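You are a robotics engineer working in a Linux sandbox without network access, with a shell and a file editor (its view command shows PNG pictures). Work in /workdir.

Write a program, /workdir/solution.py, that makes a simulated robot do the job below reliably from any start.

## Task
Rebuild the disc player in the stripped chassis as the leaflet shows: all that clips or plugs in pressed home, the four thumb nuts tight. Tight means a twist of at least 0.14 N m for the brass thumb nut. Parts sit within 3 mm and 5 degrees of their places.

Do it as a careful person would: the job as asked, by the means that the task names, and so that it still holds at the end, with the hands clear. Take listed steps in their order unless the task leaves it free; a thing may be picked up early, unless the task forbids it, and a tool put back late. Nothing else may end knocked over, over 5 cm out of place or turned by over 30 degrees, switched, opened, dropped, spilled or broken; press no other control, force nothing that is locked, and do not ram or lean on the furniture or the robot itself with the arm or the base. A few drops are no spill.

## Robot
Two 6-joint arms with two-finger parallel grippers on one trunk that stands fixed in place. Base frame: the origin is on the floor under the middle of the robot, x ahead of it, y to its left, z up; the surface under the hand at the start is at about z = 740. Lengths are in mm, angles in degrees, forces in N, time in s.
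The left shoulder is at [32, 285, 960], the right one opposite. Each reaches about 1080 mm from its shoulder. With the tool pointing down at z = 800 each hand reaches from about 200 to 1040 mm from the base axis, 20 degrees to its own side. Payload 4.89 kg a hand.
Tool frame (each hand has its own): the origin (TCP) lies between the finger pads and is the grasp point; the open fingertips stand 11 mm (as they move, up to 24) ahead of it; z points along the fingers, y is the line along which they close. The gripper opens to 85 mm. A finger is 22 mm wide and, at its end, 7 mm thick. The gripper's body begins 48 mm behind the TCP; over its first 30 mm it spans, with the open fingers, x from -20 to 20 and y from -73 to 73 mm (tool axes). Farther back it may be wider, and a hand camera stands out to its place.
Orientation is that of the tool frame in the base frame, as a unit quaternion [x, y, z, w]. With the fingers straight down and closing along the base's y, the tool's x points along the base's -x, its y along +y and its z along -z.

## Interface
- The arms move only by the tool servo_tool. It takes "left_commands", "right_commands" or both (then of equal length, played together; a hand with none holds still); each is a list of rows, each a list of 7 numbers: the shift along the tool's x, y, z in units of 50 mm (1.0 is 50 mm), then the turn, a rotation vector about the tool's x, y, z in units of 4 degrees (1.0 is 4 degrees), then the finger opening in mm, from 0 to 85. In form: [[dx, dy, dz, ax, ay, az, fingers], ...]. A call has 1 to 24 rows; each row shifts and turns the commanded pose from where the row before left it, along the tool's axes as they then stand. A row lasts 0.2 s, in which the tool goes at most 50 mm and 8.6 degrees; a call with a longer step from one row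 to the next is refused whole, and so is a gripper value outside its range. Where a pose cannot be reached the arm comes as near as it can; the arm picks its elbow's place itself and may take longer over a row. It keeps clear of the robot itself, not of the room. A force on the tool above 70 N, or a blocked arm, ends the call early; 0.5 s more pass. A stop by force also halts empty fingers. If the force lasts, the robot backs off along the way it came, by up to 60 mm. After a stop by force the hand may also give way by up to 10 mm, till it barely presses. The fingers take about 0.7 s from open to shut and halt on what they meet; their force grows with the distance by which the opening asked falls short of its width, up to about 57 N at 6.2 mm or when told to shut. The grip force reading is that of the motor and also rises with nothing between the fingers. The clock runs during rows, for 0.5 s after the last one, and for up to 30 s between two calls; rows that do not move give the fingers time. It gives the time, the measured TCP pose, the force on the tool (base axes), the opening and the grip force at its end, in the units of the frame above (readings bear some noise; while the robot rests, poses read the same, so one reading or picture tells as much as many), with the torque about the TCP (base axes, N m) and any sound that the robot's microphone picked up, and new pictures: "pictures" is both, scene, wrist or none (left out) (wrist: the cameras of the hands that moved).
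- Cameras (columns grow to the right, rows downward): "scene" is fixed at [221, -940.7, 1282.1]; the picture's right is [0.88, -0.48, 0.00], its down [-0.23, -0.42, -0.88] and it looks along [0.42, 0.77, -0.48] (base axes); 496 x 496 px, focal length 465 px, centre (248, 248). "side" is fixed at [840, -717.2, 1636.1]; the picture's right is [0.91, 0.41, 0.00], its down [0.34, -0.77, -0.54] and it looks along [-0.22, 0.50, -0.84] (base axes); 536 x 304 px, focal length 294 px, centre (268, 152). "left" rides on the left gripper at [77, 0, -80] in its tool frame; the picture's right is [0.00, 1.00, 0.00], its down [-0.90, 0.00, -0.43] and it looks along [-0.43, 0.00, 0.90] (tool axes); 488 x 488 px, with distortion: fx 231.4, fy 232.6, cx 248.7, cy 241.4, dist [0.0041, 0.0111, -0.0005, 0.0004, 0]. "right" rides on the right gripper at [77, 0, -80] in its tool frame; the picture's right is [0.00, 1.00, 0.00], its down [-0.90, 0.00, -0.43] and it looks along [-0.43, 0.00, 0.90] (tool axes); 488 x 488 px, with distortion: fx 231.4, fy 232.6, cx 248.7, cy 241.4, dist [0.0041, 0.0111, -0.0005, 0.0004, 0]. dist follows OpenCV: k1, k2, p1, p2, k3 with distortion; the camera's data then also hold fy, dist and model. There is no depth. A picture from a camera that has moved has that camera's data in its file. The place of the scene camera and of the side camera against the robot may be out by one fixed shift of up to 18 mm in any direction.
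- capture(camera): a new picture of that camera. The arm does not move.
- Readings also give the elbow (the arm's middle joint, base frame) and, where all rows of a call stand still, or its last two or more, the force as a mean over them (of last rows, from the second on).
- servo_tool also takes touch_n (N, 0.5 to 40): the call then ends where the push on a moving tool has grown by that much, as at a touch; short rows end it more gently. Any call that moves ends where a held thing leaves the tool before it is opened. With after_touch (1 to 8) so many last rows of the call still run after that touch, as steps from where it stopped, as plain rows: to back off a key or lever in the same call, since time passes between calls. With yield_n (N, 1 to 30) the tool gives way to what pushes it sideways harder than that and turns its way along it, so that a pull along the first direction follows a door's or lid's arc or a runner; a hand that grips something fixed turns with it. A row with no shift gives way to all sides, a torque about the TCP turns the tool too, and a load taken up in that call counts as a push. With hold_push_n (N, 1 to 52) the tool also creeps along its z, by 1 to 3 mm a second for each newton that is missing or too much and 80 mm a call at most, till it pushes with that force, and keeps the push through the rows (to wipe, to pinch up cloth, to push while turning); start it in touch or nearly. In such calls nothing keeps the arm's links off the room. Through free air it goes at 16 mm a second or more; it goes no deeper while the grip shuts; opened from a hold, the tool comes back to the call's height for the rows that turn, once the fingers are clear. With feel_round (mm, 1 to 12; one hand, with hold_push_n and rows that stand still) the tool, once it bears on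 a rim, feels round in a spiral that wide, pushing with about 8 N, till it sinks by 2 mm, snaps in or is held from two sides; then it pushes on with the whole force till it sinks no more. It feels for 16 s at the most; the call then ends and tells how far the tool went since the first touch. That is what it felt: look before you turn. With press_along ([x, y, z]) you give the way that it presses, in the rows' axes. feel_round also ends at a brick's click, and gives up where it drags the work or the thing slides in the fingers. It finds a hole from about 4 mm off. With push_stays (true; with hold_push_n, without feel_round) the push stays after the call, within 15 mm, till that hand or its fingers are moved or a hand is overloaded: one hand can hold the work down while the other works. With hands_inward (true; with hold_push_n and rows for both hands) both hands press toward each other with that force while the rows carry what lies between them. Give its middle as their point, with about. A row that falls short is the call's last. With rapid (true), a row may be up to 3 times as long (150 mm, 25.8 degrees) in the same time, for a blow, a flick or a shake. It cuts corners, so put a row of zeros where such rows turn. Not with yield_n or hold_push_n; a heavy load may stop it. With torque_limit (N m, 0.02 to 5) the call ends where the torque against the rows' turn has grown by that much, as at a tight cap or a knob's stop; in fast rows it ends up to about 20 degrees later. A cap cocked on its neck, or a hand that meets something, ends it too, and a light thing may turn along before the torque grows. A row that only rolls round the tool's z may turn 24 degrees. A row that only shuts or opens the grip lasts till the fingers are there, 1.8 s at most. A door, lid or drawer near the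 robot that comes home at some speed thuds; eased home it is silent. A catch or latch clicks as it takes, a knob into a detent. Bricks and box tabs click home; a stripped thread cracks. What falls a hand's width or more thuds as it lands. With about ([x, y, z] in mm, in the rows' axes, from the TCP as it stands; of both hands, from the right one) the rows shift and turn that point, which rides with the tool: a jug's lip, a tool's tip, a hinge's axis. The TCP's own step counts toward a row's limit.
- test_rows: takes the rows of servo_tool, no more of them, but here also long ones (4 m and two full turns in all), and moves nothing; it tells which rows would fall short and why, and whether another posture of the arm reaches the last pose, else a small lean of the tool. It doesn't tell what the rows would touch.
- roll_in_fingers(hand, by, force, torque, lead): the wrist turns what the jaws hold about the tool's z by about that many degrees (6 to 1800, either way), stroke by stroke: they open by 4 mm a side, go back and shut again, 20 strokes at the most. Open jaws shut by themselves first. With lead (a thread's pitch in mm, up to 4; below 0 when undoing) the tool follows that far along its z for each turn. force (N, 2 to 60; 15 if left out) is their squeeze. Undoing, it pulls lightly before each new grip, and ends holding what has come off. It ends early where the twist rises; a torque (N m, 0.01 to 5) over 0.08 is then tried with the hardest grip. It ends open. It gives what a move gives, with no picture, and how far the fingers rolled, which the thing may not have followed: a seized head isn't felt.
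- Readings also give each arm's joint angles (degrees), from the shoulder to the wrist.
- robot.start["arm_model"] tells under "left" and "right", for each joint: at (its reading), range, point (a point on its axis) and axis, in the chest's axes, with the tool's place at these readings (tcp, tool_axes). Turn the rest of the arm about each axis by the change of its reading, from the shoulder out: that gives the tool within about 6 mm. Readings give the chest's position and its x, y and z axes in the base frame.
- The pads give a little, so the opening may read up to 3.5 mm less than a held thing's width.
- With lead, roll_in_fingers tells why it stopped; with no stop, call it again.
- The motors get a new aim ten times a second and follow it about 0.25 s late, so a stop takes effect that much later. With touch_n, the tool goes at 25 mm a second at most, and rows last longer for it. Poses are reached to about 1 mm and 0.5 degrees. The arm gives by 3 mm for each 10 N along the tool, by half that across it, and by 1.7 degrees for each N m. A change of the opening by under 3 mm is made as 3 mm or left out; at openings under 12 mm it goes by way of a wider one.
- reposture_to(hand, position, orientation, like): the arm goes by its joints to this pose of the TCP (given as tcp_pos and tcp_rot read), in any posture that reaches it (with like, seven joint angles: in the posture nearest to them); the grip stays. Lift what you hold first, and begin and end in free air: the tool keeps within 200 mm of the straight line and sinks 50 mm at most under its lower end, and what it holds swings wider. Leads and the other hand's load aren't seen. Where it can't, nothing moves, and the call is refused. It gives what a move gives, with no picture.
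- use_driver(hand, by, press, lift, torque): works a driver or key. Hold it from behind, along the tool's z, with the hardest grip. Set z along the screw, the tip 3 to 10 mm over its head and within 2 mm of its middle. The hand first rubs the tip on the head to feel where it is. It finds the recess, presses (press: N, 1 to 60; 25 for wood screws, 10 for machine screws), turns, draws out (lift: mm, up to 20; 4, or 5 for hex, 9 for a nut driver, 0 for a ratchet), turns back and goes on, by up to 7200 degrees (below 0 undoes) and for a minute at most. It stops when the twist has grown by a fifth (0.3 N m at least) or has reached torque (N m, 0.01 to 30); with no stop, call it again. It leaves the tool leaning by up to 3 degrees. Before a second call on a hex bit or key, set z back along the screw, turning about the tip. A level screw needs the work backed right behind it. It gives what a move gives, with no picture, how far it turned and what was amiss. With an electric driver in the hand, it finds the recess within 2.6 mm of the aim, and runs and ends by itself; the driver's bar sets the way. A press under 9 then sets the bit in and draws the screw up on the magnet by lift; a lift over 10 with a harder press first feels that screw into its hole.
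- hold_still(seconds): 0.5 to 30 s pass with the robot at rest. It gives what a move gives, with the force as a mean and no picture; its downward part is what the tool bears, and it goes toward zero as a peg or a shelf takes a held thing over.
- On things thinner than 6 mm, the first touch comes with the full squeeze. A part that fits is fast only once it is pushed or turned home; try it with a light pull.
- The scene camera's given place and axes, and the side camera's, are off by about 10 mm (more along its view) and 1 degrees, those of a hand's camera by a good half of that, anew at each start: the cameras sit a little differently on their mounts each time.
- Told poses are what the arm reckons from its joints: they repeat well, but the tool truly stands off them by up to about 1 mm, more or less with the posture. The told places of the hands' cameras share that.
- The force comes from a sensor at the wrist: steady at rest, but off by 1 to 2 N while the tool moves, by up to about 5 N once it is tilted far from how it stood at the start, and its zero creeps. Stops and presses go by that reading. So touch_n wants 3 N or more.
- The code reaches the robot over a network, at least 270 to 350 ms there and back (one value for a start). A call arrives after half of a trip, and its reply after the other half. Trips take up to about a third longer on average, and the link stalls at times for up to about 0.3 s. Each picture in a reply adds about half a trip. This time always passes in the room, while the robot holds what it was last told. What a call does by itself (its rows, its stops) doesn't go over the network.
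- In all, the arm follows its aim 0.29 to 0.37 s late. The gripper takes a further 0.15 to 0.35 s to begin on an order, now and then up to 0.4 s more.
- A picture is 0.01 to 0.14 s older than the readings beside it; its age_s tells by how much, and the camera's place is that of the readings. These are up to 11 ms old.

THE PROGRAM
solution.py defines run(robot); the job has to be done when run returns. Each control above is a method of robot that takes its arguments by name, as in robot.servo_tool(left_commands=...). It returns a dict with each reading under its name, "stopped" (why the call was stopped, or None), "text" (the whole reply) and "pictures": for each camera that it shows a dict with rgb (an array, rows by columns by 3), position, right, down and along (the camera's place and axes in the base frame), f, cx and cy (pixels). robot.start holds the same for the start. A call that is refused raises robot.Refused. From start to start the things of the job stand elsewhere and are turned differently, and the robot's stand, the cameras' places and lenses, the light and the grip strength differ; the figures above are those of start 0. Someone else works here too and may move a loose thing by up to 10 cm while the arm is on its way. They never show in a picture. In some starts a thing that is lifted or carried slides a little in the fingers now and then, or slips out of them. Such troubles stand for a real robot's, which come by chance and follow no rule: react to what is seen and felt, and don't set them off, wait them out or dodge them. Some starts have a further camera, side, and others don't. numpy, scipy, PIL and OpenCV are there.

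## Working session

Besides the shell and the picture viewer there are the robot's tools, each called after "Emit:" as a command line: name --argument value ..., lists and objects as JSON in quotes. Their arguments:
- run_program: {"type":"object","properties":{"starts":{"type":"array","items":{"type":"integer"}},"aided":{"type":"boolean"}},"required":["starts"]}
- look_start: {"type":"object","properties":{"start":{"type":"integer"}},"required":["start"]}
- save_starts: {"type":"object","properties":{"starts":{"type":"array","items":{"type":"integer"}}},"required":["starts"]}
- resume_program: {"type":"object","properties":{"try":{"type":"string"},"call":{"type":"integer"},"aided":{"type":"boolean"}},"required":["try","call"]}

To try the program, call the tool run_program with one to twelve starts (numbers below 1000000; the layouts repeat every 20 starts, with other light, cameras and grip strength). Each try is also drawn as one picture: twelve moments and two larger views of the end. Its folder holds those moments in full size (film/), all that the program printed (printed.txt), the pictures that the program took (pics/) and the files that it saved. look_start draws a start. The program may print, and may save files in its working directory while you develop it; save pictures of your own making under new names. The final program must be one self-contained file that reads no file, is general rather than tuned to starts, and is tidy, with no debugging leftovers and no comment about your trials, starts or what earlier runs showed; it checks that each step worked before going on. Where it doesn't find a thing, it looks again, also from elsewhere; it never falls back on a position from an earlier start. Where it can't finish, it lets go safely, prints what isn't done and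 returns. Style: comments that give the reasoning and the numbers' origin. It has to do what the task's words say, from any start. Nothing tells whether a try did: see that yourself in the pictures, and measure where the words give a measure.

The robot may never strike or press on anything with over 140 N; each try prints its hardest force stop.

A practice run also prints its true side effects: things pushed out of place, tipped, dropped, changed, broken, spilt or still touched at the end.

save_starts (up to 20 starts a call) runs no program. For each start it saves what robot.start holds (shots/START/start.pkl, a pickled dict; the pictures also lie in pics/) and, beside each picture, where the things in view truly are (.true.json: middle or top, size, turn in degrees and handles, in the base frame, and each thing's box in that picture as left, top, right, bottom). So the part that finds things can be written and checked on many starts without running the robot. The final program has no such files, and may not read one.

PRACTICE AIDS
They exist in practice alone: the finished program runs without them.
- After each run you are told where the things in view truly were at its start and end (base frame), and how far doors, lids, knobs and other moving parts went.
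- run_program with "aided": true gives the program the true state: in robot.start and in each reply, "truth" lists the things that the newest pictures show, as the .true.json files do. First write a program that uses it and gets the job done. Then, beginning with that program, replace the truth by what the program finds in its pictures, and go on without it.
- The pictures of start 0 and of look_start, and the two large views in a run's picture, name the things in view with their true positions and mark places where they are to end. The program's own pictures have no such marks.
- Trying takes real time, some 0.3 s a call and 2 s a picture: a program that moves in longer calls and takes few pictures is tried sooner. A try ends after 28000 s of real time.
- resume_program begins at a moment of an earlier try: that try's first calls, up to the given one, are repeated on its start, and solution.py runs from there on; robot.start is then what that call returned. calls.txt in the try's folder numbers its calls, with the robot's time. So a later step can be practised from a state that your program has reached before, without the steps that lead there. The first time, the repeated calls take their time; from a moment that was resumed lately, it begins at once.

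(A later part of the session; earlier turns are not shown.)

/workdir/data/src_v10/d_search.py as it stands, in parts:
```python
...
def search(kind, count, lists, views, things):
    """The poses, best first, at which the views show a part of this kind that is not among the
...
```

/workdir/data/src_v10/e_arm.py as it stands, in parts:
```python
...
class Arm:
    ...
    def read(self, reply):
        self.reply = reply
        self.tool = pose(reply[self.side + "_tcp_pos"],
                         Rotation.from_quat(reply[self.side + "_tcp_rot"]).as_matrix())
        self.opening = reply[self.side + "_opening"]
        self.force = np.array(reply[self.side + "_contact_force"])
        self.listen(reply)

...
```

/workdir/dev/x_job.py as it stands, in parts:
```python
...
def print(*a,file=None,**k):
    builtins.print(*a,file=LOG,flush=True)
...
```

```bash
cd /workdir && cat dev/x_job.py dev/patch_drops.py dev/times.txt dev/resume.txt; cat dev/sub.py
```

```text
# the whole job with logging; RESUME = (checkpoint path, first step) to go on from a checkpoint
exec(open('/workdir/dev/harness.py').read())
import builtins
def print(*a,file=None,**k):
    builtins.print(*a,file=LOG,flush=True)
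TN={'front panel':'black front panel','drive':'black disc drive','decoder board':'green decoder board','mains board':'brown mains board','display':'blue display board','clamp bridge':'grey clamp bridge','cooler':'finned cooler','switch':'mains switch block','tuner':'tuner module','thumb nut':'brass thumb nut','damper':'blue rubber damper','fuse':'white ceramic fuse'}
def true_at(job,part):
    c=apply(part.place,part.kind.solid.centre);ts=[t for t in job.robot.last if t['name']==TN[part.kind.name] and 'centre' in t]
    if not ts: return ''
    t=min(ts,key=lambda t:np.linalg.norm(np.array(t['centre'])-c));return 'truth-belief '+r1(np.array(t['centre'])-c)
def wrap_after(cls,name,after):
    f=getattr(cls,name)
    def g(self,*a,**k):
        r=f(self,*a,**k);after(self,r,*a,**k);return r
    setattr(cls,name,g)
def where(job,part): return r1(apply(inverse(job.room.frame)@part.place,part.kind.solid.centre))+' z'+r1((inverse(job.room.frame)@part.place)[:3,2])+(' x'+r1((inverse(job.room.frame)@part.place)[:3,0]) if part.kind.solid in(PANEL,DISPLAY) else '')
wrap_after(Job,'choose',lambda j,p,s,*a:log('PLAN',s.name,p and f'{p.cost:.1f} {p.arm.side} open {p.opening} grip {gname(p)} -> {p.goal.kind} from {where(j,p.part)}'))
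wrap_after(Job,'close_look',lambda j,r,p:log('   seen',r,where(j,p.part),true_at(j,p.part)))
def rel(arm,tool,t=''): log('     off seat',t,r1(arm.tool[:3,3]-tool[:3,3]),r1(step_of(arm.tool@inverse(tool))[3:]))
wrap_after(Job,'line_up',lambda j,r,s,p:rel(p.arm,r,'hover'))
wrap_after(Job,'sink',lambda j,r,arm,seated,*a:rel(arm,seated,f'sunk {r}'))
wrap_after(Job,'see_seated',lambda j,r,step,plan,*a:log(f'   seated {r:.1f}',true_at(j,plan.part)))
wrap_after(Job,'survey',lambda j,r:(log('frame',r1(j.room.frame[:3,3])),parts(j)))
wrap_after(Job,'look_round',lambda j,r,ps,*a:log('   look_round',[p.place is not None and where(j,p) for p in ps if not p.home]))
_co=Job.carry_out
def co(self,step):
    k=next(i for i,s in enumerate(STEPS) if s is step);save(self,f'step {k} {step.name}');SHOW[0]=1;_co(self,step)
Job.carry_out=co
def find_resume(robot):
    t=robot.start['t']
    if t<1: return None
    for f in sorted(_g.glob('/workdir/runs/*/log.txt'),reverse=True):
        d=os.path.dirname(f)
        if not os.path.exists(d+'/calls.txt'): continue
        T={int(l.split()[0]):float(l.split()[1]) for l in open(d+'/calls.txt') if l[:1].isdigit()}
        for m in re.finditer(r'CHECKPOINT (\d+) step (\d+)',open(f).read()):
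            if abs(T.get(int(m[1]),-9)-t)<0.16 and os.path.exists(f'{d}/ck{m[1]}.pkl'):
                st=pickle.load(open(f'{d}/ck{m[1]}.pkl','rb'))
                if np.linalg.norm(st['arms'][1]['aim'][:3,3]-robot.start['left_tcp_pos'])+np.linalg.norm(st['arms'][-1]['aim'][:3,3]-robot.start['right_tcp_pos'])<8:
                    return f'{d}/ck{m[1]}.pkl',int(m[2]),int(m[2])+int(open('/workdir/dev/resume.txt').read())
    raise SystemExit('no checkpoint')
REL={'mains switch block':[(92.5,138,791)],'brown mains board':[(8,138,785)],'green decoder board':[(15,-128,785)],'white ceramic fuse':[(-32,138,782)],'tuner module':[(23,-159,790)],'finned cooler':[(-26,-126,786)],'black disc drive':[(8,8,791)],'grey clamp bridge':[(8,8,806)],'blue display board':[(-74,-116,781)],'black front panel':[(-91,0,786)],'brass thumb nut':[(*s,788) for s in STUDS],'blue rubber damper':[(*s,769) for s in STUDS]}
def verdict(job):
    if not job.robot.last: return
    T=[]
    for c in ('scene','left','right'): T+=job.robot.capture(camera=c).get('truth') or []
    ch=next((t for t in T if 'chassis' in t['name']),None)
    if not ch: return
    yaw=next((v for k,v in ch.items() if 'yaw' in k or 'turn' in k),-90)+90;F=inverse(shift(*ch['centre'][:2],0)@turn(Z,yaw));out={}
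    for t in T:
        if t['name'] in REL and 'centre' in t:
            e=min((apply(F,t['centre'])-r for r in REL[t['name']]),key=np.linalg.norm)
            if np.linalg.norm(e)>1.6: out[t['name']]=r1(e)
    log('TRUE',out,'unseen',[n for n in REL if not any(t['name']==n for t in T)])
def run(robot):
    RESUME=find_resume(robot);log('RESUME',RESUME)
    CAP[0]=900 if RESUME else 4500
    if RESUME: job=load(Job,robot,RESUME[0])
    else: px=Proxy(robot);job=px.job=Job(px)
    try:
        if RESUME:
            for step in STEPS[RESUME[1]:RESUME[2]]: job.carry_out(step)
        else: job.work()
    except Exception: log('GAVE UP',traceback.format_exc())
    save(job,'end');job.leave();verdict(job)
    left=[p.kind.name for p in job.room.parts if not p.home];log('RESULT',left);builtins.print('left',len(left),left[:1])
wrap_after(Job,'plan_shove',lambda j,r,p:log('   DRAG',r and r1((r.goal.place-r.start)[:3,3])))
wrap_after(Job,'find_wall',lambda j,r,arm,seat,hold:log('   wall felt',r1(r[:3,3]-seat[:3,3]),'F',r1(arm.force)))
if os.path.exists('/workdir/dev/patch.py'): exec(open('/workdir/dev/patch.py').read())
wrap_after(Job,'look_along',lambda j,r,ps,*a:log('   look_along',[p.place is not None and where(j,p) for p in ps if not p.home]))
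# practice only: lets the display / panel go early on its way to the seat, several times
_tr=Job.travel;COUNT={};RNG=[None];TIMES=int(open('/workdir/dev/times.txt').read().split()[0]);SEED=int(open('/workdir/dev/times.txt').read().split()[1]) or int.from_bytes(os.urandom(2),'big');log('SEED',SEED)
WANT={};PR={'display':1.3,'front panel':1,'tuner':0.4,'fuse':0.3,'thumb nut':0.2,'damper':0}
def travel(self,arm,goal,jaw=None,load=None,but=(),look=False):
    RNG[0]=RNG[0] or np.random.default_rng(int(self.robot.start['t'])+SEED)
    if load and id(but[0]) not in WANT: WANT[id(but[0])]=int(RNG[0].random()+PR.get(but[0].kind.name,0.15))
    if load and COUNT.get(id(but[0]),0)<WANT[id(but[0])] and self.plan_in_hand.goal.kind=='seat':
        way=self.room.route(arm,arm.aim,goal,min(arm.opening,85),self.room.things(but),load);rows=way and arm.rows(way[:-1],0,30)
        if rows and len(rows)>2:
            COUNT[id(but[0])]=COUNT.get(id(but[0]),0)+1;rows=[r for r,_ in rows[:RNG[0].integers(min(5,len(rows)),min(len(rows),13)+1)]]
            for r in rows[-2:]: r[6]=min(85,arm.opening+12)
            arm.read(self.robot.servo_tool(**{arm.side+'_commands':rows},pictures='none'))
            arm.aim=arm.tool;log('DROP',but[0].kind.name,r1(apply(inverse(self.room.frame),arm.tool[:3,3])))
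            arm.move([],min(85,arm.opening+10),rest=3);arm.move([],0,rest=1);raise Lost('dropped on purpose')
    return _tr(self,arm,goal,jaw,load,but,look)
Job.travel=travel
wrap_after(Job,'look_round',lambda j,r,ps,*a:log('TRUTH',[r1(apply(inverse(j.room.frame),t['centre'])) for t in j.robot.last if t['name']==TN[ps[0].kind.name] and 'centre' in t]))

_co2=Job.carry_out
def co2(self,step):
    CAP[0]=min(time.time()-T0+1000,6000)
    try: _co2(self,step)
    except Stuck as e:
        log('GAVE UP step',step.name,e);CAP[0]+=300;self.leave()
        if step.name in('decoder board','mains board','drive') or time.time()-T0>5500: raise
Job.carry_out=co2
2 0
2
def sub(f,a,b):
    f='/workdir/src/'+[x for x in __import__('os').listdir('/workdir/src') if x.startswith(f+'_')][0]
    s=open(f).read(); assert s.count(a)==1,(f,a,s.count(a)); open(f,'w').write(s.replace(a,b))
def between(f,a,z,b):
    f='/workdir/src/'+[x for x in __import__('os').listdir('/workdir/src') if x.startswith(f+'_')][0]
    s=open(f).read(); assert s.count(a)==1,(f,a,s.count(a)); i=s.index(a); j=s.index(z,i+1) if z else len(s); open(f,'w').write(s[:i]+b+s[j:])
```

```bash
cd /workdir && grep -n "step 15" runs/044_start159/log.txt; awk '/step 15/{f=1} f{print; n++} n>45{exit}' runs/044_start159/log.txt | cut -c1-220
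```

```text
763:CHECKPOINT 545 step 15 clamp bridge real 3748 cpu 358
CHECKPOINT 545 step 15 clamp bridge real 3748 cpu 358
PLAN clamp bridge 1.4 right open 43.8 grip 0 -> seat from [162.4,-240.4,7.7] z[0.0,-0.0,1.0]
  546 t2350 r 16r j85  @ [163.9,-180.0,84.5] F [0.2,-0.8,0.3] M [0.09,0.01,-0.01] o 85.2 0.1 
    fit#280 BRIDGE 2 v d [0.6,0.03,-0.24] [-0.2,-1.0,0.1] w 0.38
    fit#281 BRIDGE 2 v d [0.0,0.0,-0.02] [0.0,-0.2,-0.0] w 0.38
    fit#282 BRIDGE 1 v d [-0.09,0.03,0.01] [-0.0,-0.0,0.0] w 0.36
    fit#283 BRIDGE 2 v d [-0.0,0.06,0.04] [-0.0,0.0,-0.0] w 0.37
   seen True [163.0,-240.3,7.1] z[0.0,0.0,1.0] 
  548 t2354 r 3r j44  @ [163.6,-239.8,59.0] F [0.2,-0.8,0.3] M [0.08,0.0,0.0] o 44.4 0.2 
  549 t2357 r 7r j44 {'touch_n': 6} @ [163.2,-239.6,28.6] F [0.0,-0.7,0.4] M [0.07,-0.02,0.01] o 44.4 0.1 
  550 t2359 r 3r j0  @ [163.3,-239.6,28.9] F [0.6,-0.7,0.8] M [0.06,0.02,-0.01] o 32.1 43.3 
  551 t2361 r 4r j0 {'touch_n': 25} @ [163.4,-239.6,48.2] F [-0.1,-0.9,-0.6] M [0.1,-0.04,-0.02] o 32.1 43.7 
  553 t2368 r 3r j0 {'touch_n': 12} @ [5.4,10.6,100.7] F [0.1,-0.7,0.2] M [0.08,-0.01,0.0] o 32.1 44.1 
    fit#284 BRIDGE 1 v d [-0.05,0.14,0.15] [0.1,-0.0,-1.1] w 0.18
    fit#285 BRIDGE 1 v d [-0.03,-0.02,0.81] [-0.1,0.0,-1.1] w 0.20
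    fit#286 BRIDGE 1 v d [-0.05,-0.17,0.97] [-0.2,0.0,-1.4] w 0.21
    fit#287 BRIDGE 1 v d [0.03,-0.28,1.08] [-0.2,-0.1,-4.3] w 0.35
    fit#288 CHASSIS 1 v d [-0.07,-0.03,-0.31] [-0.0,-0.0,-0.1] w 0.50
    fit#289 DRIVE 1 v d [-0.7,-0.42,-0.18] [0.0,0.0,-0.0] w 0.42
  554 t2370 r 3r j0 {'touch_n': 6} @ [4.1,9.9,87.6] F [0.3,-0.6,0.2] M [0.05,0.03,0.0] o 31.5 44.1 
     off seat hover [0.3,0.1,10.0] [0.2,-0.0,0.0]
  556 t2373 r 8r j0 {'touch_n': 5} @ [4.8,9.8,86.3] F [0.2,-0.5,1.5] M [0.01,0.02,0.0] o 31.5 43.4 r4 TOUCH
  557 t2375 r 4r j0 {'hold_push_n': 10} @ [4.9,9.8,86.3] F [-1.7,-1.6,9.8] M [-0.05,0.05,-0.01] o 31.5 43.8 
  558 t2391 r 4r j0 {'hold_push_n': 10, 'feel_round': 3} @ [9.8,7.6,82.2] F [0.4,0.0,0.6] M [0.15,0.0,-0.01] o 31.5 43.4 the right tool went since the first touch: [4.7, -2.0, -4.1] | r4 it sank and bears again, or is he
  559 t2392 r 5r j0 {'touch_n': 5} @ [9.9,7.6,82.2] F [0.3,-0.5,0.9] M [0.11,0.01,-0.02] o 31.5 44.1 r4 TOUCH
  560 t2394 r 4r j0 {'hold_push_n': 10} @ [9.9,7.7,82.2] F [-2.0,-2.3,9.7] M [0.09,0.11,-0.01] o 31.5 43.8 
  561 t2402 r 4r j0 {'hold_push_n': 10, 'feel_round': 3} @ [11.3,9.4,78.0] F [-0.2,-1.5,0.7] M [0.07,0.0,-0.03] o 31.2 43.7 the right tool went since the first touch: [1.5, 1.6, -4.2] | r4 it sank and bears again, or is 
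     off seat sunk True [6.7,-0.3,0.5] [0.7,-1.1,-0.2]
  562 t2404 r 4r j0 {'hold_push_n': 10} @ [11.3,9.4,78.0] F [-1.5,-2.5,9.8] M [0.05,0.15,-0.01] o 31.2 43.9 
  563 t2406 r 4r j0 {'hold_push_n': 16} @ [11.3,9.4,78.0] F [-2.7,-3.4,15.4] M [0.02,0.22,-0.01] o 31.2 44.0 
  564 t2408 r 4r j0 {'hold_push_n': 22} @ [11.3,9.4,78.0] F [-3.1,-1.6,22.4] M [-0.04,0.27,-0.03] o 31.2 43.8 
  565 t2410 r 4r j0 {'hold_push_n': 28} @ [11.4,9.4,77.9] F [-4.4,-2.9,28.1] M [-0.03,0.34,-0.03] o 31.2 43.6 
  566 t2412 r 4r j0 {'hold_push_n': 34} @ [11.3,9.3,78.0] F [-3.0,-1.6,33.0] M [-0.08,0.28,-0.01] o 31.2 43.8 
  567 t2415 r 2r j36  @ [11.6,9.2,77.9] F [0.5,-0.9,0.2] M [0.09,0.04,-0.01] o 36.0 0.0 
    fit#290 CHASSIS 1 v d [-1.13,0.31,-0.1] [0.0,0.0,0.0] w 0.14
    fit#291 CHASSIS 1 v d [-6.66,0.45,0.07] [-0.0,-0.0,-0.0] w 0.50
    fit#292 DRIVE 1 v d [-0.0,0.03,-0.13] [0.0,0.0,-0.1] w 0.36
    fit#293 BRIDGE 1 v d [0.3,0.08,-0.27] [-0.3,-0.1,-0.2] w 0.07
    fit#294 BRIDGE 1 v d [0.28,-0.15,-1.71] [-0.4,-0.0,-0.2] w 0.07
clamp bridge: it does not show at its seat
  569 t2420 r 6r j36 {'touch_n': 20} @ [9.1,6.7,119.5] F [0.3,-1.3,0.3] M [0.17,0.01,-0.01] o 36.0 0.0 
  570 t2423 r 13r j85  @ [-1.2,-62.5,170.6] F [0.6,-0.3,0.3] M [0.01,0.06,-0.03] o 85.2 0.2 
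    fit#295 CHASSIS 2 v d [-0.06,0.16,0.06] [0.0,0.0,0.0] w 0.41
    fit#296 CHASSIS 2 v d [-0.0,0.0,0.01] [0.0,0.0,0.0] w 0.41
   look_round [False]
TRUTH []
```

```bash
cd /workdir && grep -h "off seat sunk" runs/04[0-9]_*/log.txt | wc -l; python3 - <<'E'
import glob,re,numpy as np
for f in sorted(glob.glob('runs/0[34][0-9]_*/log.txt')):
    step=None;L=open(f).read().split('\n')
    for i,l in enumerate(L):
        m=re.search(r'PLAN (.*?) [\d.]+ (left|right).*-> (\w+)',l)
        if m: step=m[1],m[3]
        m=re.search(r'off seat sunk (\w+) \[(.*?)\]',l)
        if m:
            v=np.array([float(x) for x in m[2].replace(',',' ').split()])
            if np.hypot(*v[:2])>2.5: 
                nxt=[x for x in L[i+1:i+40] if 'CHECKPOINT' in x or 'PLAN' in x or ': it' in x or 'snap' in x][:2]
                print(f[5:-8],step,m[1],v,[x.strip()[:60] for x in nxt])
E
```

```text
466
033_start61 ('tuner', 'holder') True [-2.8  0.3  0.4] ['PLAN tuner 2.0 right open 23.6 grip 0 -> seat from [90.0,-31', "164 t413 r 4r j0 {'hold_push_n': 28} @ [16.0,-159.5,78.2] F "]
033_start61 ('display', 'seat') True [ 5.3  1.5 -1.5] ['CHECKPOINT 402 step 17 front panel real 2743 cpu 83', 'PLAN front panel 1.2 left open 22 grip 0 -> seat from [157.5']
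033_start62 ('tuner', 'holder') False [2.7 0.7 6.9] ['PLAN tuner 5.7 right open 23.6 grip 0 -> seat from [81.0,-31', 'tuner: it is not where it was']
033_start62 ('front panel', 'seat') True [-3.5 -0.1  1.5] ['CHECKPOINT 472 end real 3034 cpu 84']
033_start63 ('front panel', 'seat') True [-2.7  1.9  1. ] ['CHECKPOINT 438 end real 2755 cpu 81']
033_start65 ('fuse', 'seat') False [-8.7 -0.2  5.5] ['fuse: it does not go in']
033_start65 ('fuse', 'seat') False [-9.2  3.6  6.4] ['fuse: it does not go in', 'PLAN fuse 2.5 left open 44 grip 0 -> seat from [171.2,334.1,']
033_start65 ('fuse', 'seat') False [-6.4  3.7  6.6] ['fuse: it does not go in', 'PLAN fuse 2.5 left open 44 grip 0 -> seat from [171.2,334.1,']
033_start66 ('front panel', 'seat') False [-4.7 -1.7  2.6] ['CHECKPOINT 536 end real 3290 cpu 97']
033_start67 ('display', 'seat') True [-1.3 -5.2  0.1] ['CHECKPOINT 441 step 17 front panel real 2889 cpu 87', 'PLAN front panel 1.2 left open 22 grip 0 -> seat from [156.9']
033_start70 ('switch', 'seat') True [-6.7  0.8 -0.6] ['CHECKPOINT 92 step 3 fuse real 498 cpu 52', 'PLAN fuse 2.4 left open 44 grip 0 -> seat from [170.8,364.6,']
033_start73 ('damper', 'seat') True [-2.5  0.6  0.9] ['CHECKPOINT 182 step 7 damper real 676 cpu 50', 'PLAN damper 1.0 left open 28 grip 0 -> seat from [188.2,357.']
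033_start73 ('front panel', 'seat') False [-5.7  4.2  6. ] []
033_start73 ('front panel', 'seat') False [-4.5  0.9  2.2] ['CHECKPOINT 442 end real 3170 cpu 68']
033_start73 ('front panel', 'seat') True [-9.4  3.2  1.7] ['CHECKPOINT 442 end real 3170 cpu 68']
034_start68 ('clamp bridge', 'seat') True [-3.8 -1.   2.8] ['clamp bridge: it does not show at its seat', 'PLAN clamp bridge None']
034_start71 ('tuner', 'seat') True [-3.3 -0.6  2.7] ["139 t358 r 4r j0 {'hold_push_n': 22} @ [12.8,-159.7,79.2] F ", 'CHECKPOINT 141 step 5 cooler real 614 cpu 50']
034_start74 ('front panel', 'seat') True [-3.9  0.8 -0.3] ['front panel: it does not show at its seat', 'PLAN front panel 1.8 left open 22 grip 0 -> seat from [-82.5']
034_start76 ('tuner', 'holder') True [-1.4  5.1 -1.3] ['PLAN tuner 3.6 right open 23.6 grip 0 -> seat from [81.0,-31', 'tuner: it is not where it was']
034_start77 ('damper', 'seat') True [ 2.2 -1.3 -2.4] ['CHECKPOINT 237 step 9 damper real 815 cpu 62', 'PLAN damper 7.1 left open 28 grip 5 -> mat from [-10.3,455.6']
034_start84 ('damper', 'seat') False [-2.7  0.8  3.9] ['damper: it does not go in', 'PLAN damper 1.0 left open 28 grip 0 -> seat from [40.9,429.1']
034_start84 ('damper', 'seat') False [-3.2  0.8  3.5] ['damper: it does not go in', 'PLAN damper 1.0 left open 28 grip 0 -> seat from [40.9,429.1']
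034_start84 ('front panel', 'seat') True [-12.8   6.4  -1.8] ['front panel: it does not show at its seat', 'PLAN front panel 1.3 right open 22 grip 0 -> seat from [-106']
034_start98 ('damper', 'seat') True [ 2.4 -1.2 -2.6] ['CHECKPOINT 249 step 9 damper real 945 cpu 73', 'PLAN damper 2.1 left open 28 grip 7 -> mat from [67.1,448.0,']
036_start103 ('display', 'seat') True [ 1.8 -1.9  5.6] ['CHECKPOINT 420 step 17 front panel real 2415 cpu 76', 'PLAN front panel 1.3 left open 22 grip 0 -> seat from [157.1']
036_start109 ('tuner', 'seat') True [-2.5 -0.6  0.4] ['CHECKPOINT 122 step 5 cooler real 573 cpu 61', 'PLAN cooler 1.0 right open 42 grip 0 -> seat from [86.5,-238']
039_start136 ('tuner', 'holder') True [ 0.2  4.9 -1.5] ['PLAN tuner 3.5 right open 23.6 grip 0 -> seat from [81.0,-31', 'tuner: it is not where it was']
039_start136 ('tuner', 'holder') False [-4.6  4.8  6.2] ['PLAN tuner 5.5 right open 23.6 grip 0 -> seat from [81.0,-31', 'tuner: it is not where it was']
039_start136 ('tuner', 'holder') True [ 0.7 -4.4  0.5] ['PLAN tuner 5.5 right open 23.6 grip 0 -> seat from [81.0,-31', 'tuner: it is not where it was']
039_start137 ('tuner', 'holder') False [2.7 2.9 5.2] ['PLAN tuner 3.6 right open 23.6 grip 0 -> seat from [81.0,-31', 'tuner: it is not where it was']
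039_start137 ('tuner', 'holder') True [1.  7.  0.5] ['PLAN tuner 3.6 right open 23.6 grip 0 -> seat from [81.0,-31', 'tuner: it is not where it was']
039_start137 ('tuner', 'holder') True [ 5.2 -5.   0.7] ['PLAN tuner 5.6 right open 23.6 grip 0 -> seat from [81.0,-31', 'tuner: it is not where it was']
044_start156 ('tuner', 'holder') False [ 1.4 -3.   4.6] ['tuner: it does not go in', 'PLAN tuner 4.7 right open 63 grip 1 -> holder from [112.2,-2']
044_start156 ('tuner', 'holder') False [-2.4 -1.6  3.5] ['tuner: it does not go in', 'PLAN tuner 4.7 right open 63 grip 1 -> holder from [112.2,-2']
044_start156 ('tuner', 'holder') True [-2.7 -7.4  1.9] ['PLAN tuner 3.6 right open 23.6 grip 0 -> seat from [81.0,-31', 'tuner: it is not where it was']
044_start156 ('tuner', 'holder') True [ 2.  -5.3  0.8] ['PLAN tuner 9.6 right open 23.6 grip 0 -> seat from [81.0,-31', 'tuner: it is not where it was']
044_start156 ('tuner', 'holder') True [ 0.3  5.6 -0.8] ['PLAN tuner 11.6 right open 23.6 grip 0 -> seat from [81.0,-3', 'tuner: it is not where it was']
044_start156 ('tuner', 'holder') True [ 0.2 -2.6  1. ] ['PLAN tuner 13.6 right open 23.6 grip 0 -> seat from [81.0,-3', 'tuner: it is not where it was']
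044_start159 ('tuner', 'holder') False [ 7.  -4.1  5. ] ['tuner: it does not go in', 'PLAN tuner 4.8 right open 63 grip 1 -> holder from [-23.3,-2']
044_start159 ('tuner', 'holder') True [-4.   4.4 -1. ] ['PLAN tuner 5.6 right open 23.6 grip 0 -> seat from [81.0,-31', 'tuner: it is not where it was']
044_start159 ('clamp bridge', 'seat') True [ 6.7 -0.3  0.5] ['clamp bridge: it does not show at its seat', 'PLAN clamp bridge None']
044_start161 ('tuner', 'holder') True [-1.6  3.1  1. ] ['PLAN tuner 2.0 right open 23.6 grip 0 -> seat from [90.0,-31', "177 t428 r 4r j0 {'hold_push_n': 28} @ [15.6,-159.6,80.0] F "]
046_start141 ('switch', 'seat') True [-2.8 -0.3  3.8] ['CHECKPOINT 139 step 3 fuse real 802 cpu 153', 'PLAN fuse 1.9 left open 17.8 grip 5 -> mat from [222.9,283.3']
046_start142 ('tuner', 'holder') True [-1.4 -2.4  3.2] ['PLAN tuner 2.0 right open 23.6 grip 0 -> seat from [90.0,-31', 'tuner: it slipped out of the fingers']
046_start142 ('tuner', 'holder') True [-1.1  2.3  1.5] ['PLAN tuner 4.0 right open 23.6 grip 0 -> seat from [90.0,-31', "219 t638 r 4r j0 {'hold_push_n': 28} @ [15.8,-158.9,78.6] F "]
046_start147 ('tuner', 'holder') True [-9.7 -4.6 -1.7] ['PLAN tuner 2.0 right open 23.6 grip 0 -> seat from [90.0,-31', 'tuner: it is not where it was']
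046_start147 ('tuner', 'holder') True [ 4.4  0.3 -2.3] ['PLAN tuner 4.0 right open 23.6 grip 0 -> seat from [90.0,-31', 'PLAN tuner 4.0 right open 23.6 grip 0 -> seat from [94.1,-31']
```

```bash
cd /workdir && python3 - <<'E'
import glob,re,numpy as np
for f in sorted(glob.glob('runs/0[34][0-9]_*/log.txt')):
    s=open(f).read()
    m=re.search(r'step 15 clamp bridge(.*?)(step 16|$)',s,re.S)
    if not m: continue
    t=m[1]
    held=re.findall(r'BRIDGE 1 v d \[(.*?)\] \[(.*?)\] w ([\d.]+)\n\s+fit#\d+ CHASSIS',t)
    sunk=re.findall(r'off seat sunk (\w+) \[(.*?)\] \[(.*?)\]',t)
    sn=[re.search(r"(j\d+) \{(.*?)\}",l).group(0) for l in t.split('\n') if 'snap' in l and '{' in l]
    print(f[5:-8],held[:1],sunk,t.count('feel_round'),sn, 'top' if t.count('seated')>0 else '')
E
```

```text
033_start60 [('-0.05,-0.04,0.44', '-0.2,0.0,-0.1', '0.38')] [('True', '-0.3,0.2,1.6', '-0.1,0.0,0.0')] 0 ["j0 {'hold_push_n': 22}"] 
033_start61 [('0.0,0.24,0.24', '-0.1,-0.0,-0.2', '0.42')] [('True', '0.5,0.2,2.0', '0.0,0.2,-0.1')] 0 ["j0 {'hold_push_n': 34}"] 
033_start62 [('0.1,0.05,0.22', '-0.2,-0.0,-0.0', '0.42')] [('True', '-0.3,-0.2,2.8', '0.2,0.2,0.0')] 0 ["j0 {'hold_push_n': 28}"] 
033_start63 [('0.4,0.12,-0.23', '0.1,-0.0,-0.1', '0.39')] [('True', '0.2,-0.2,2.2', '0.2,0.1,-0.1')] 0 ["j0 {'hold_push_n': 34}"] 
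033_start65 [('0.23,0.01,-0.04', '-0.1,0.3,-0.1', '0.35')] [('True', '0.1,-0.2,1.9', '-0.0,0.0,0.1')] 0 ["j0 {'hold_push_n': 22}"] 
033_start66 [('0.49,0.04,-0.19', '-0.0,0.1,-0.2', '0.38')] [('True', '0.0,-0.5,2.1', '0.0,-0.2,0.2')] 0 ["j0 {'hold_push_n': 28}"] 
033_start67 [('0.03,-0.12,0.32', '-0.2,-0.0,-0.2', '0.41')] [('True', '0.2,0.4,1.9', '-0.1,0.2,-0.2')] 0 ["j0 {'hold_push_n': 28}"] 
033_start72 [('0.11,-0.11,0.21', '-0.1,-0.0,-0.3', '0.47')] [('True', '0.3,0.1,1.9', '-0.1,-0.1,-0.2')] 0 ["j0 {'hold_push_n': 28}"] 
033_start73 [('-0.04,0.51,0.51', '-0.0,0.0,0.2', '0.43')] [('True', '-0.6,-0.0,2.1', '0.2,0.1,0.3')] 0 ["j0 {'hold_push_n': 28}"] 
034_start68 [('-0.02,-0.28,1.96', '-0.1,-0.0,1.3', '0.15')] [('True', '-3.8,-1.0,2.8', '0.9,-1.1,-1.7')] 1 [] 
034_start69 [('0.0,0.53,0.11', '-0.1,-0.0,-0.0', '0.38')] [('True', '0.1,-0.1,1.8', '-0.1,-0.0,-0.0')] 0 ["j0 {'hold_push_n': 22}"] 
034_start71 [('-0.05,-0.02,0.62', '-0.2,-0.0,-0.0', '0.40')] [('True', '0.3,0.5,1.8', '0.0,0.0,0.2')] 0 ["j0 {'hold_push_n': 22}"] 
034_start74 [('-0.03,0.22,0.35', '-0.0,-0.0,0.1', '0.43')] [('True', '0.1,0.3,1.5', '0.0,0.3,0.3')] 0 ["j0 {'hold_push_n': 16}"] 
034_start75 [('-0.06,-0.08,0.37', '-0.1,0.0,0.3', '0.34')] [('True', '0.5,0.3,1.5', '-0.1,-0.3,0.1')] 0 ["j0 {'hold_push_n': 22}"] 
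034_start76 [('-0.17,-0.05,-0.76', '0.1,-0.1,-0.1', '0.36')] [('True', '-0.1,0.7,1.7', '-0.2,0.1,-0.1')] 0 ["j0 {'hold_push_n': 16}"] 
034_start77 [('-0.04,-0.2,0.21', '-0.3,0.0,-0.1', '0.42')] [('True', '0.8,-0.0,1.5', '-0.2,-0.0,-0.1')] 0 ["j0 {'hold_push_n': 34}"] 
034_start79 [('-0.09,-0.31,0.2', '-0.1,0.0,-0.0', '0.45')] [('True', '-0.2,-0.0,1.7', '-0.2,-0.1,0.1')] 0 ["j0 {'hold_push_n': 28}"] 
034_start84 [('-0.02,-0.1,0.55', '0.1,-0.3,0.1', '0.36')] [('True', '0.1,-0.3,2.0', '0.0,0.3,0.0')] 0 ["j0 {'hold_push_n': 28}"] 
034_start87 [('0.03,0.29,0.3', '-0.3,-0.0,0.1', '0.45')] [('True', '0.5,-0.1,2.0', '-0.1,-0.0,-0.1')] 0 ["j0 {'hold_push_n': 28}"] 
034_start98 [('0.02,0.11,0.24', '-0.2,-0.0,-0.1', '0.42')] [('True', '0.7,0.0,2.2', '-0.2,-0.0,-0.2')] 0 ["j0 {'hold_push_n': 22}"] 
036_start102 [('0.11,-0.26,0.29', '-0.1,-0.2,-0.0', '0.39')] [('True', '0.1,-0.7,1.9', '0.0,0.3,-0.1')] 0 ["j0 {'hold_push_n': 22}"] 
036_start103 [('0.5,0.19,-0.13', '0.2,-0.1,-0.1', '0.35')] [('True', '-0.5,0.0,1.7', '-0.0,-0.1,0.2')] 0 ["j0 {'hold_push_n': 22}"] 
036_start104 [('0.32,0.25,-0.17', '-0.2,0.6,-0.1', '0.44')] [('True', '-0.3,-0.4,1.9', '-0.0,-0.1,0.0')] 0 ["j0 {'hold_push_n': 34}"] 
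036_start105 [('0.38,-0.06,-0.32', '-1.1,2.1,0.3', '0.34')] [('True', '0.2,0.2,1.9', '0.1,0.1,0.1')] 0 ["j0 {'hold_push_n': 34}"] 
036_start106 [('0.3,0.12,-0.08', '0.1,-0.0,-0.1', '0.44')] [('True', '-0.0,0.2,1.8', '-0.0,0.0,-0.0')] 0 ["j0 {'hold_push_n': 28}"] 
036_start107 [('-0.15,-0.25,0.13', '-0.3,0.1,0.3', '0.46')] [('True', '-0.1,0.3,1.9', '-0.3,-0.2,0.3')] 0 ["j0 {'hold_push_n': 34}"] 
036_start108 [('-0.04,0.11,-0.04', '-0.2,0.1,0.2', '0.36')] [('True', '-0.2,0.1,2.0', '-0.1,0.2,0.0')] 0 ["j0 {'hold_push_n': 28}"] 
036_start109 [('-0.02,-0.36,-0.25', '-0.2,-0.0,-0.1', '0.37')] [('True', '0.2,-0.3,1.9', '0.0,-0.2,0.3')] 0 ["j0 {'hold_push_n': 22}"] 
036_start110 [('-0.12,0.09,0.74', '-0.2,0.2,0.0', '0.49')] [('True', '-0.2,0.1,1.7', '0.0,-0.4,0.1')] 0 ["j0 {'hold_push_n': 34}"] 
036_start111 [('0.03,0.27,-0.31', '-0.0,-0.1,-0.0', '0.42')] [('True', '0.2,-0.1,1.5', '-0.1,0.0,0.3')] 0 ["j0 {'hold_push_n': 22}"] 
036_start112 [('-0.06,0.11,0.9', '-0.3,-0.0,-0.1', '0.38')] [('True', '0.3,0.1,1.6', '0.1,-0.1,-0.0')] 0 ["j0 {'hold_push_n': 28}"] 
036_start113 [('-0.05,0.09,0.12', '-0.3,0.0,0.1', '0.46')] [('True', '0.1,-0.0,2.0', '-0.1,-0.0,0.1')] 0 ["j0 {'hold_push_n': 28}"] 
038_start114 [('0.13,-0.23,0.51', '-0.2,-0.1,0.1', '0.44')] [('True', '-0.2,0.0,1.7', '0.2,0.2,-0.2')] 0 ["j0 {'hold_push_n': 16}"] 
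038_start115 [('0.04,0.11,0.42', '-0.1,0.0,-0.0', '0.44')] [('True', '0.6,0.3,2.1', '0.1,0.3,-0.3')] 0 ["j0 {'hold_push_n': 28}"] 
038_start116 [('-0.1,0.02,0.43', '0.1,0.2,-0.1', '0.33')] [('True', '0.1,0.4,1.5', '0.2,0.1,-0.0')] 0 ["j0 {'hold_push_n': 22}"] 
038_start117 [('-0.08,-0.37,0.08', '-0.1,0.1,0.1', '0.44')] [('True', '-0.0,0.0,1.7', '-0.3,0.2,0.2')] 0 ["j0 {'hold_push_n': 28}"] 
038_start118 [('-0.05,-0.09,-0.05', '-0.2,0.0,-0.1', '0.39')] [('True', '-0.2,-0.3,1.7', '-0.1,-0.0,0.0')] 0 ["j0 {'hold_push_n': 34}"] 
038_start119 [('0.0,0.09,-0.04', '-0.1,-0.1,-0.1', '0.33')] [('True', '-0.3,0.4,1.9', '-0.1,0.2,0.1')] 0 ["j0 {'hold_push_n': 28}"] 
038_start120 [('0.05,-0.82,0.85', '-0.4,-0.1,0.1', '0.35')] [('True', '-0.2,0.1,2.0', '-0.1,0.3,0.1')] 0 ["j0 {'hold_push_n': 22}"] 
038_start121 [('0.08,0.16,0.4', '-0.1,0.0,0.0', '0.37')] [('True', '0.5,-0.0,1.6', '0.0,-0.6,-0.0')] 0 ["j0 {'hold_push_n': 36}"] top
038_start122 [('0.09,0.05,-0.2', '-0.1,-0.1,0.1', '0.40')] [('True', '0.5,-0.1,2.3', '-0.0,0.1,0.0')] 0 ["j0 {'hold_push_n': 28}"] 
038_start123 [('0.19,0.0,0.36', '-0.1,0.3,-0.2', '0.34')] [('True', '-0.2,-0.1,2.0', '0.1,-0.0,0.4')] 0 ["j0 {'hold_push_n': 16}"] 
038_start124 [('0.05,0.02,0.08', '0.1,0.2,-0.5', '0.37')] [('True', '-0.4,-0.2,1.4', '-0.1,0.0,0.2')] 0 ["j0 {'hold_push_n': 34}"] 
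038_start125 [('-0.07,-0.07,-0.24', '-0.0,0.0,-0.1', '0.32')] [('True', '0.1,-0.3,1.6', '-0.0,0.1,-0.1')] 0 ["j0 {'hold_push_n': 22}"] 
039_start126 [('0.06,-0.03,-0.12', '-0.0,-0.1,0.0', '0.37')] [('True', '0.1,-0.2,2.3', '0.1,0.2,0.2')] 0 ["j0 {'hold_push_n': 34}"] 
039_start127 [('-0.12,-0.11,-0.11', '-0.2,0.3,-0.1', '0.47')] [('True', '0.4,0.1,2.1', '0.2,0.2,0.1')] 0 ["j0 {'hold_push_n': 34}"] 
039_start128 [('-0.2,-0.11,0.12', '0.1,0.2,-0.0', '0.40')] [('True', '-0.0,0.2,1.6', '0.0,0.2,-0.1')] 0 ["j0 {'hold_push_n': 34}"] 
039_start131 [('0.27,0.19,-0.27', '0.2,0.4,-0.1', '0.48')] [('True', '0.1,0.3,2.4', '0.3,0.0,-0.3')] 0 ["j0 {'hold_push_n': 34}"] 
039_start132 [('-0.34,0.01,-0.19', '-0.2,-0.0,-0.2', '0.46')] [('True', '-0.2,0.1,1.3', '0.0,0.1,-0.1')] 0 ["j0 {'hold_push_n': 28}"] 
039_start133 [('0.07,-0.01,-0.09', '0.2,0.1,-0.1', '0.38')] [('True', '-0.2,-0.1,1.6', '-0.1,-0.2,0.1')] 0 ["j0 {'hold_push_n': 22}"] 
039_start134 [('0.31,-0.03,0.05', '-0.1,-0.3,-0.0', '0.38')] [('True', '0.3,-0.0,1.5', '-0.0,-0.0,0.2')] 0 ["j0 {'hold_push_n': 34}"] 
039_start135 [('0.5,-0.2,-0.94', '-0.1,-0.2,1.1', '0.43')] [('True', '0.0,0.4,2.4', '-0.3,0.2,0.0')] 0 ["j0 {'hold_push_n': 22}"] 
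039_start136 [('-0.07,-0.38,0.18', '-0.3,-0.1,0.1', '0.43')] [('True', '0.3,-0.1,2.0', '0.0,0.3,0.3')] 0 ["j0 {'hold_push_n': 16}"] 
039_start137 [('0.28,0.05,-0.36', '0.0,0.3,-0.1', '0.36')] [('True', '0.2,-0.1,2.2', '-0.3,0.3,0.2')] 0 ["j0 {'hold_push_n': 34}"] 
044_start150 [('-0.07,-0.32,0.66', '-0.1,0.1,0.0', '0.40')] [('True', '-0.3,0.3,1.9', '0.0,-0.1,-0.3')] 0 ["j0 {'hold_push_n': 22}"] 
044_start151 [('-0.08,-0.16,0.28', '-0.3,0.1,0.2', '0.46')] [('True', '-0.2,0.1,1.8', '-0.2,-0.1,0.3')] 0 ["j0 {'hold_push_n': 34}"] 
044_start152 [] [] 0 [] 
044_start153 [('-0.04,-0.34,0.71', '-0.2,0.0,0.0', '0.39')] [('True', '0.5,0.1,2.0', '-0.1,-0.1,0.1')] 0 ["j0 {'hold_push_n': 34}"] 
044_start154 [('0.03,0.07,0.51', '-0.1,-0.1,-0.1', '0.45')] [('True', '-0.0,0.3,1.6', '-0.1,0.1,0.2')] 0 ["j0 {'hold_push_n': 34}"] 
044_start155 [('0.72,0.4,-2.03', '0.3,0.3,3.3', '0.41')] [('True', '-0.5,-0.1,2.4', '0.2,-0.2,0.2')] 0 ["j0 {'hold_push_n': 34}"] 
044_start156 [('-0.11,-0.25,0.81', '-0.3,0.1,-0.0', '0.38')] [('True', '0.0,0.3,1.3', '0.1,0.0,-0.1')] 0 ["j0 {'hold_push_n': 34}"] 
044_start157 [('-0.05,0.05,0.79', '-0.3,0.0,-0.0', '0.45')] [('True', '0.2,0.6,1.4', '-0.0,0.0,0.1')] 0 ["j0 {'hold_push_n': 34}"] 
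044_start158 [('-0.11,0.37,0.7', '-0.1,0.3,0.0', '0.42')] [('True', '-0.1,0.2,2.1', '0.1,-0.4,-0.0')] 0 ["j0 {'hold_push_n': 16}"] 
044_start159 [('0.03,-0.28,1.08', '-0.2,-0.1,-4.3', '0.35')] [('True', '6.7,-0.3,0.5', '0.7,-1.1,-0.2')] 2 [] 
044_start160 [('-0.04,-0.04,0.36', '-0.3,-0.1,0.0', '0.30')] [('True', '0.1,0.3,2.7', '0.0,0.4,0.0')] 0 ["j0 {'hold_push_n': 28}"] 
044_start161 [('-0.08,0.05,0.29', '-0.1,0.1,-0.0', '0.37')] [('True', '0.4,-0.0,2.0', '0.1,0.3,0.0')] 0 ["j0 {'hold_push_n': 28}"] 
046_start138 [('-0.06,0.16,0.25', '-0.2,0.0,-0.0', '0.43')] [('True', '-0.4,0.1,1.9', '-0.2,0.0,0.1')] 0 ["j0 {'hold_push_n': 22}"] 
046_start139 [('-0.12,-0.13,0.05', '-0.2,0.0,0.0', '0.32')] [('True', '-0.4,0.0,1.7', '-0.1,0.1,-0.0')] 0 ["j0 {'hold_push_n': 22}"] 
046_start140 [('-0.14,0.2,1.75', '-0.2,0.2,-4.3', '0.40')] [('True', '-0.0,0.1,2.0', '-0.2,0.3,0.1')] 0 ["j0 {'hold_push_n': 34}"] 
046_start141 [('-0.02,0.28,0.36', '-0.2,0.0,-0.0', '0.45')] [('True', '0.3,0.1,1.8', '-0.3,-0.1,0.0')] 0 ["j0 {'hold_push_n': 34}"] 
046_start142 [('-0.01,-0.27,0.35', '-0.5,-0.0,-0.1', '0.42')] [('True', '0.2,-0.3,2.2', '-0.2,0.1,-0.3')] 0 ["j0 {'hold_push_n': 16}"] 
046_start143 [('0.35,0.07,0.07', '0.0,0.1,0.0', '0.43')] [('True', '-0.0,0.1,1.7', '0.1,-0.0,0.2')] 0 ["j0 {'hold_push_n': 28}"] 
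046_start144 [('0.3,0.3,-0.01', '0.3,0.1,-2.1', '0.44')] [('True', '-0.3,0.0,2.3', '0.1,0.2,-0.3')] 0 ["j0 {'hold_push_n': 34}"] 
046_start145 [('0.1,0.05,-0.84', '0.1,0.1,-0.1', '0.42')] [('True', '0.2,0.2,2.2', '-0.2,0.3,-0.2')] 0 ["j0 {'hold_push_n': 22}"] 
046_start146 [('0.45,0.16,0.16', '0.1,0.2,-0.0', '0.45')] [('True', '-0.2,0.3,1.8', '0.0,-0.1,-0.2')] 0 ["j0 {'hold_push_n': 22}"] 
046_start147 [('-0.21,0.74,-1.95', '-0.9,0.0,0.2', '0.37')] [('True', '0.1,-0.2,3.0', '0.2,-0.1,0.0')] 0 ["j0 {'hold_push_n': 22}"] 
046_start172 [('-0.04,-0.35,0.54', '-0.1,-0.0,-5.1', '0.41')] [('True', '0.4,-0.2,1.5', '-0.2,0.0,0.1')] 0 ["j0 {'hold_push_n': 28}"] 
046_start176 [('-0.04,-0.02,-0.42', '0.0,0.5,-0.2', '0.37')] [('True', '0.2,0.1,1.9', '-0.1,-0.0,-0.2')] 0 ["j0 {'hold_push_n': 28}"] 
```

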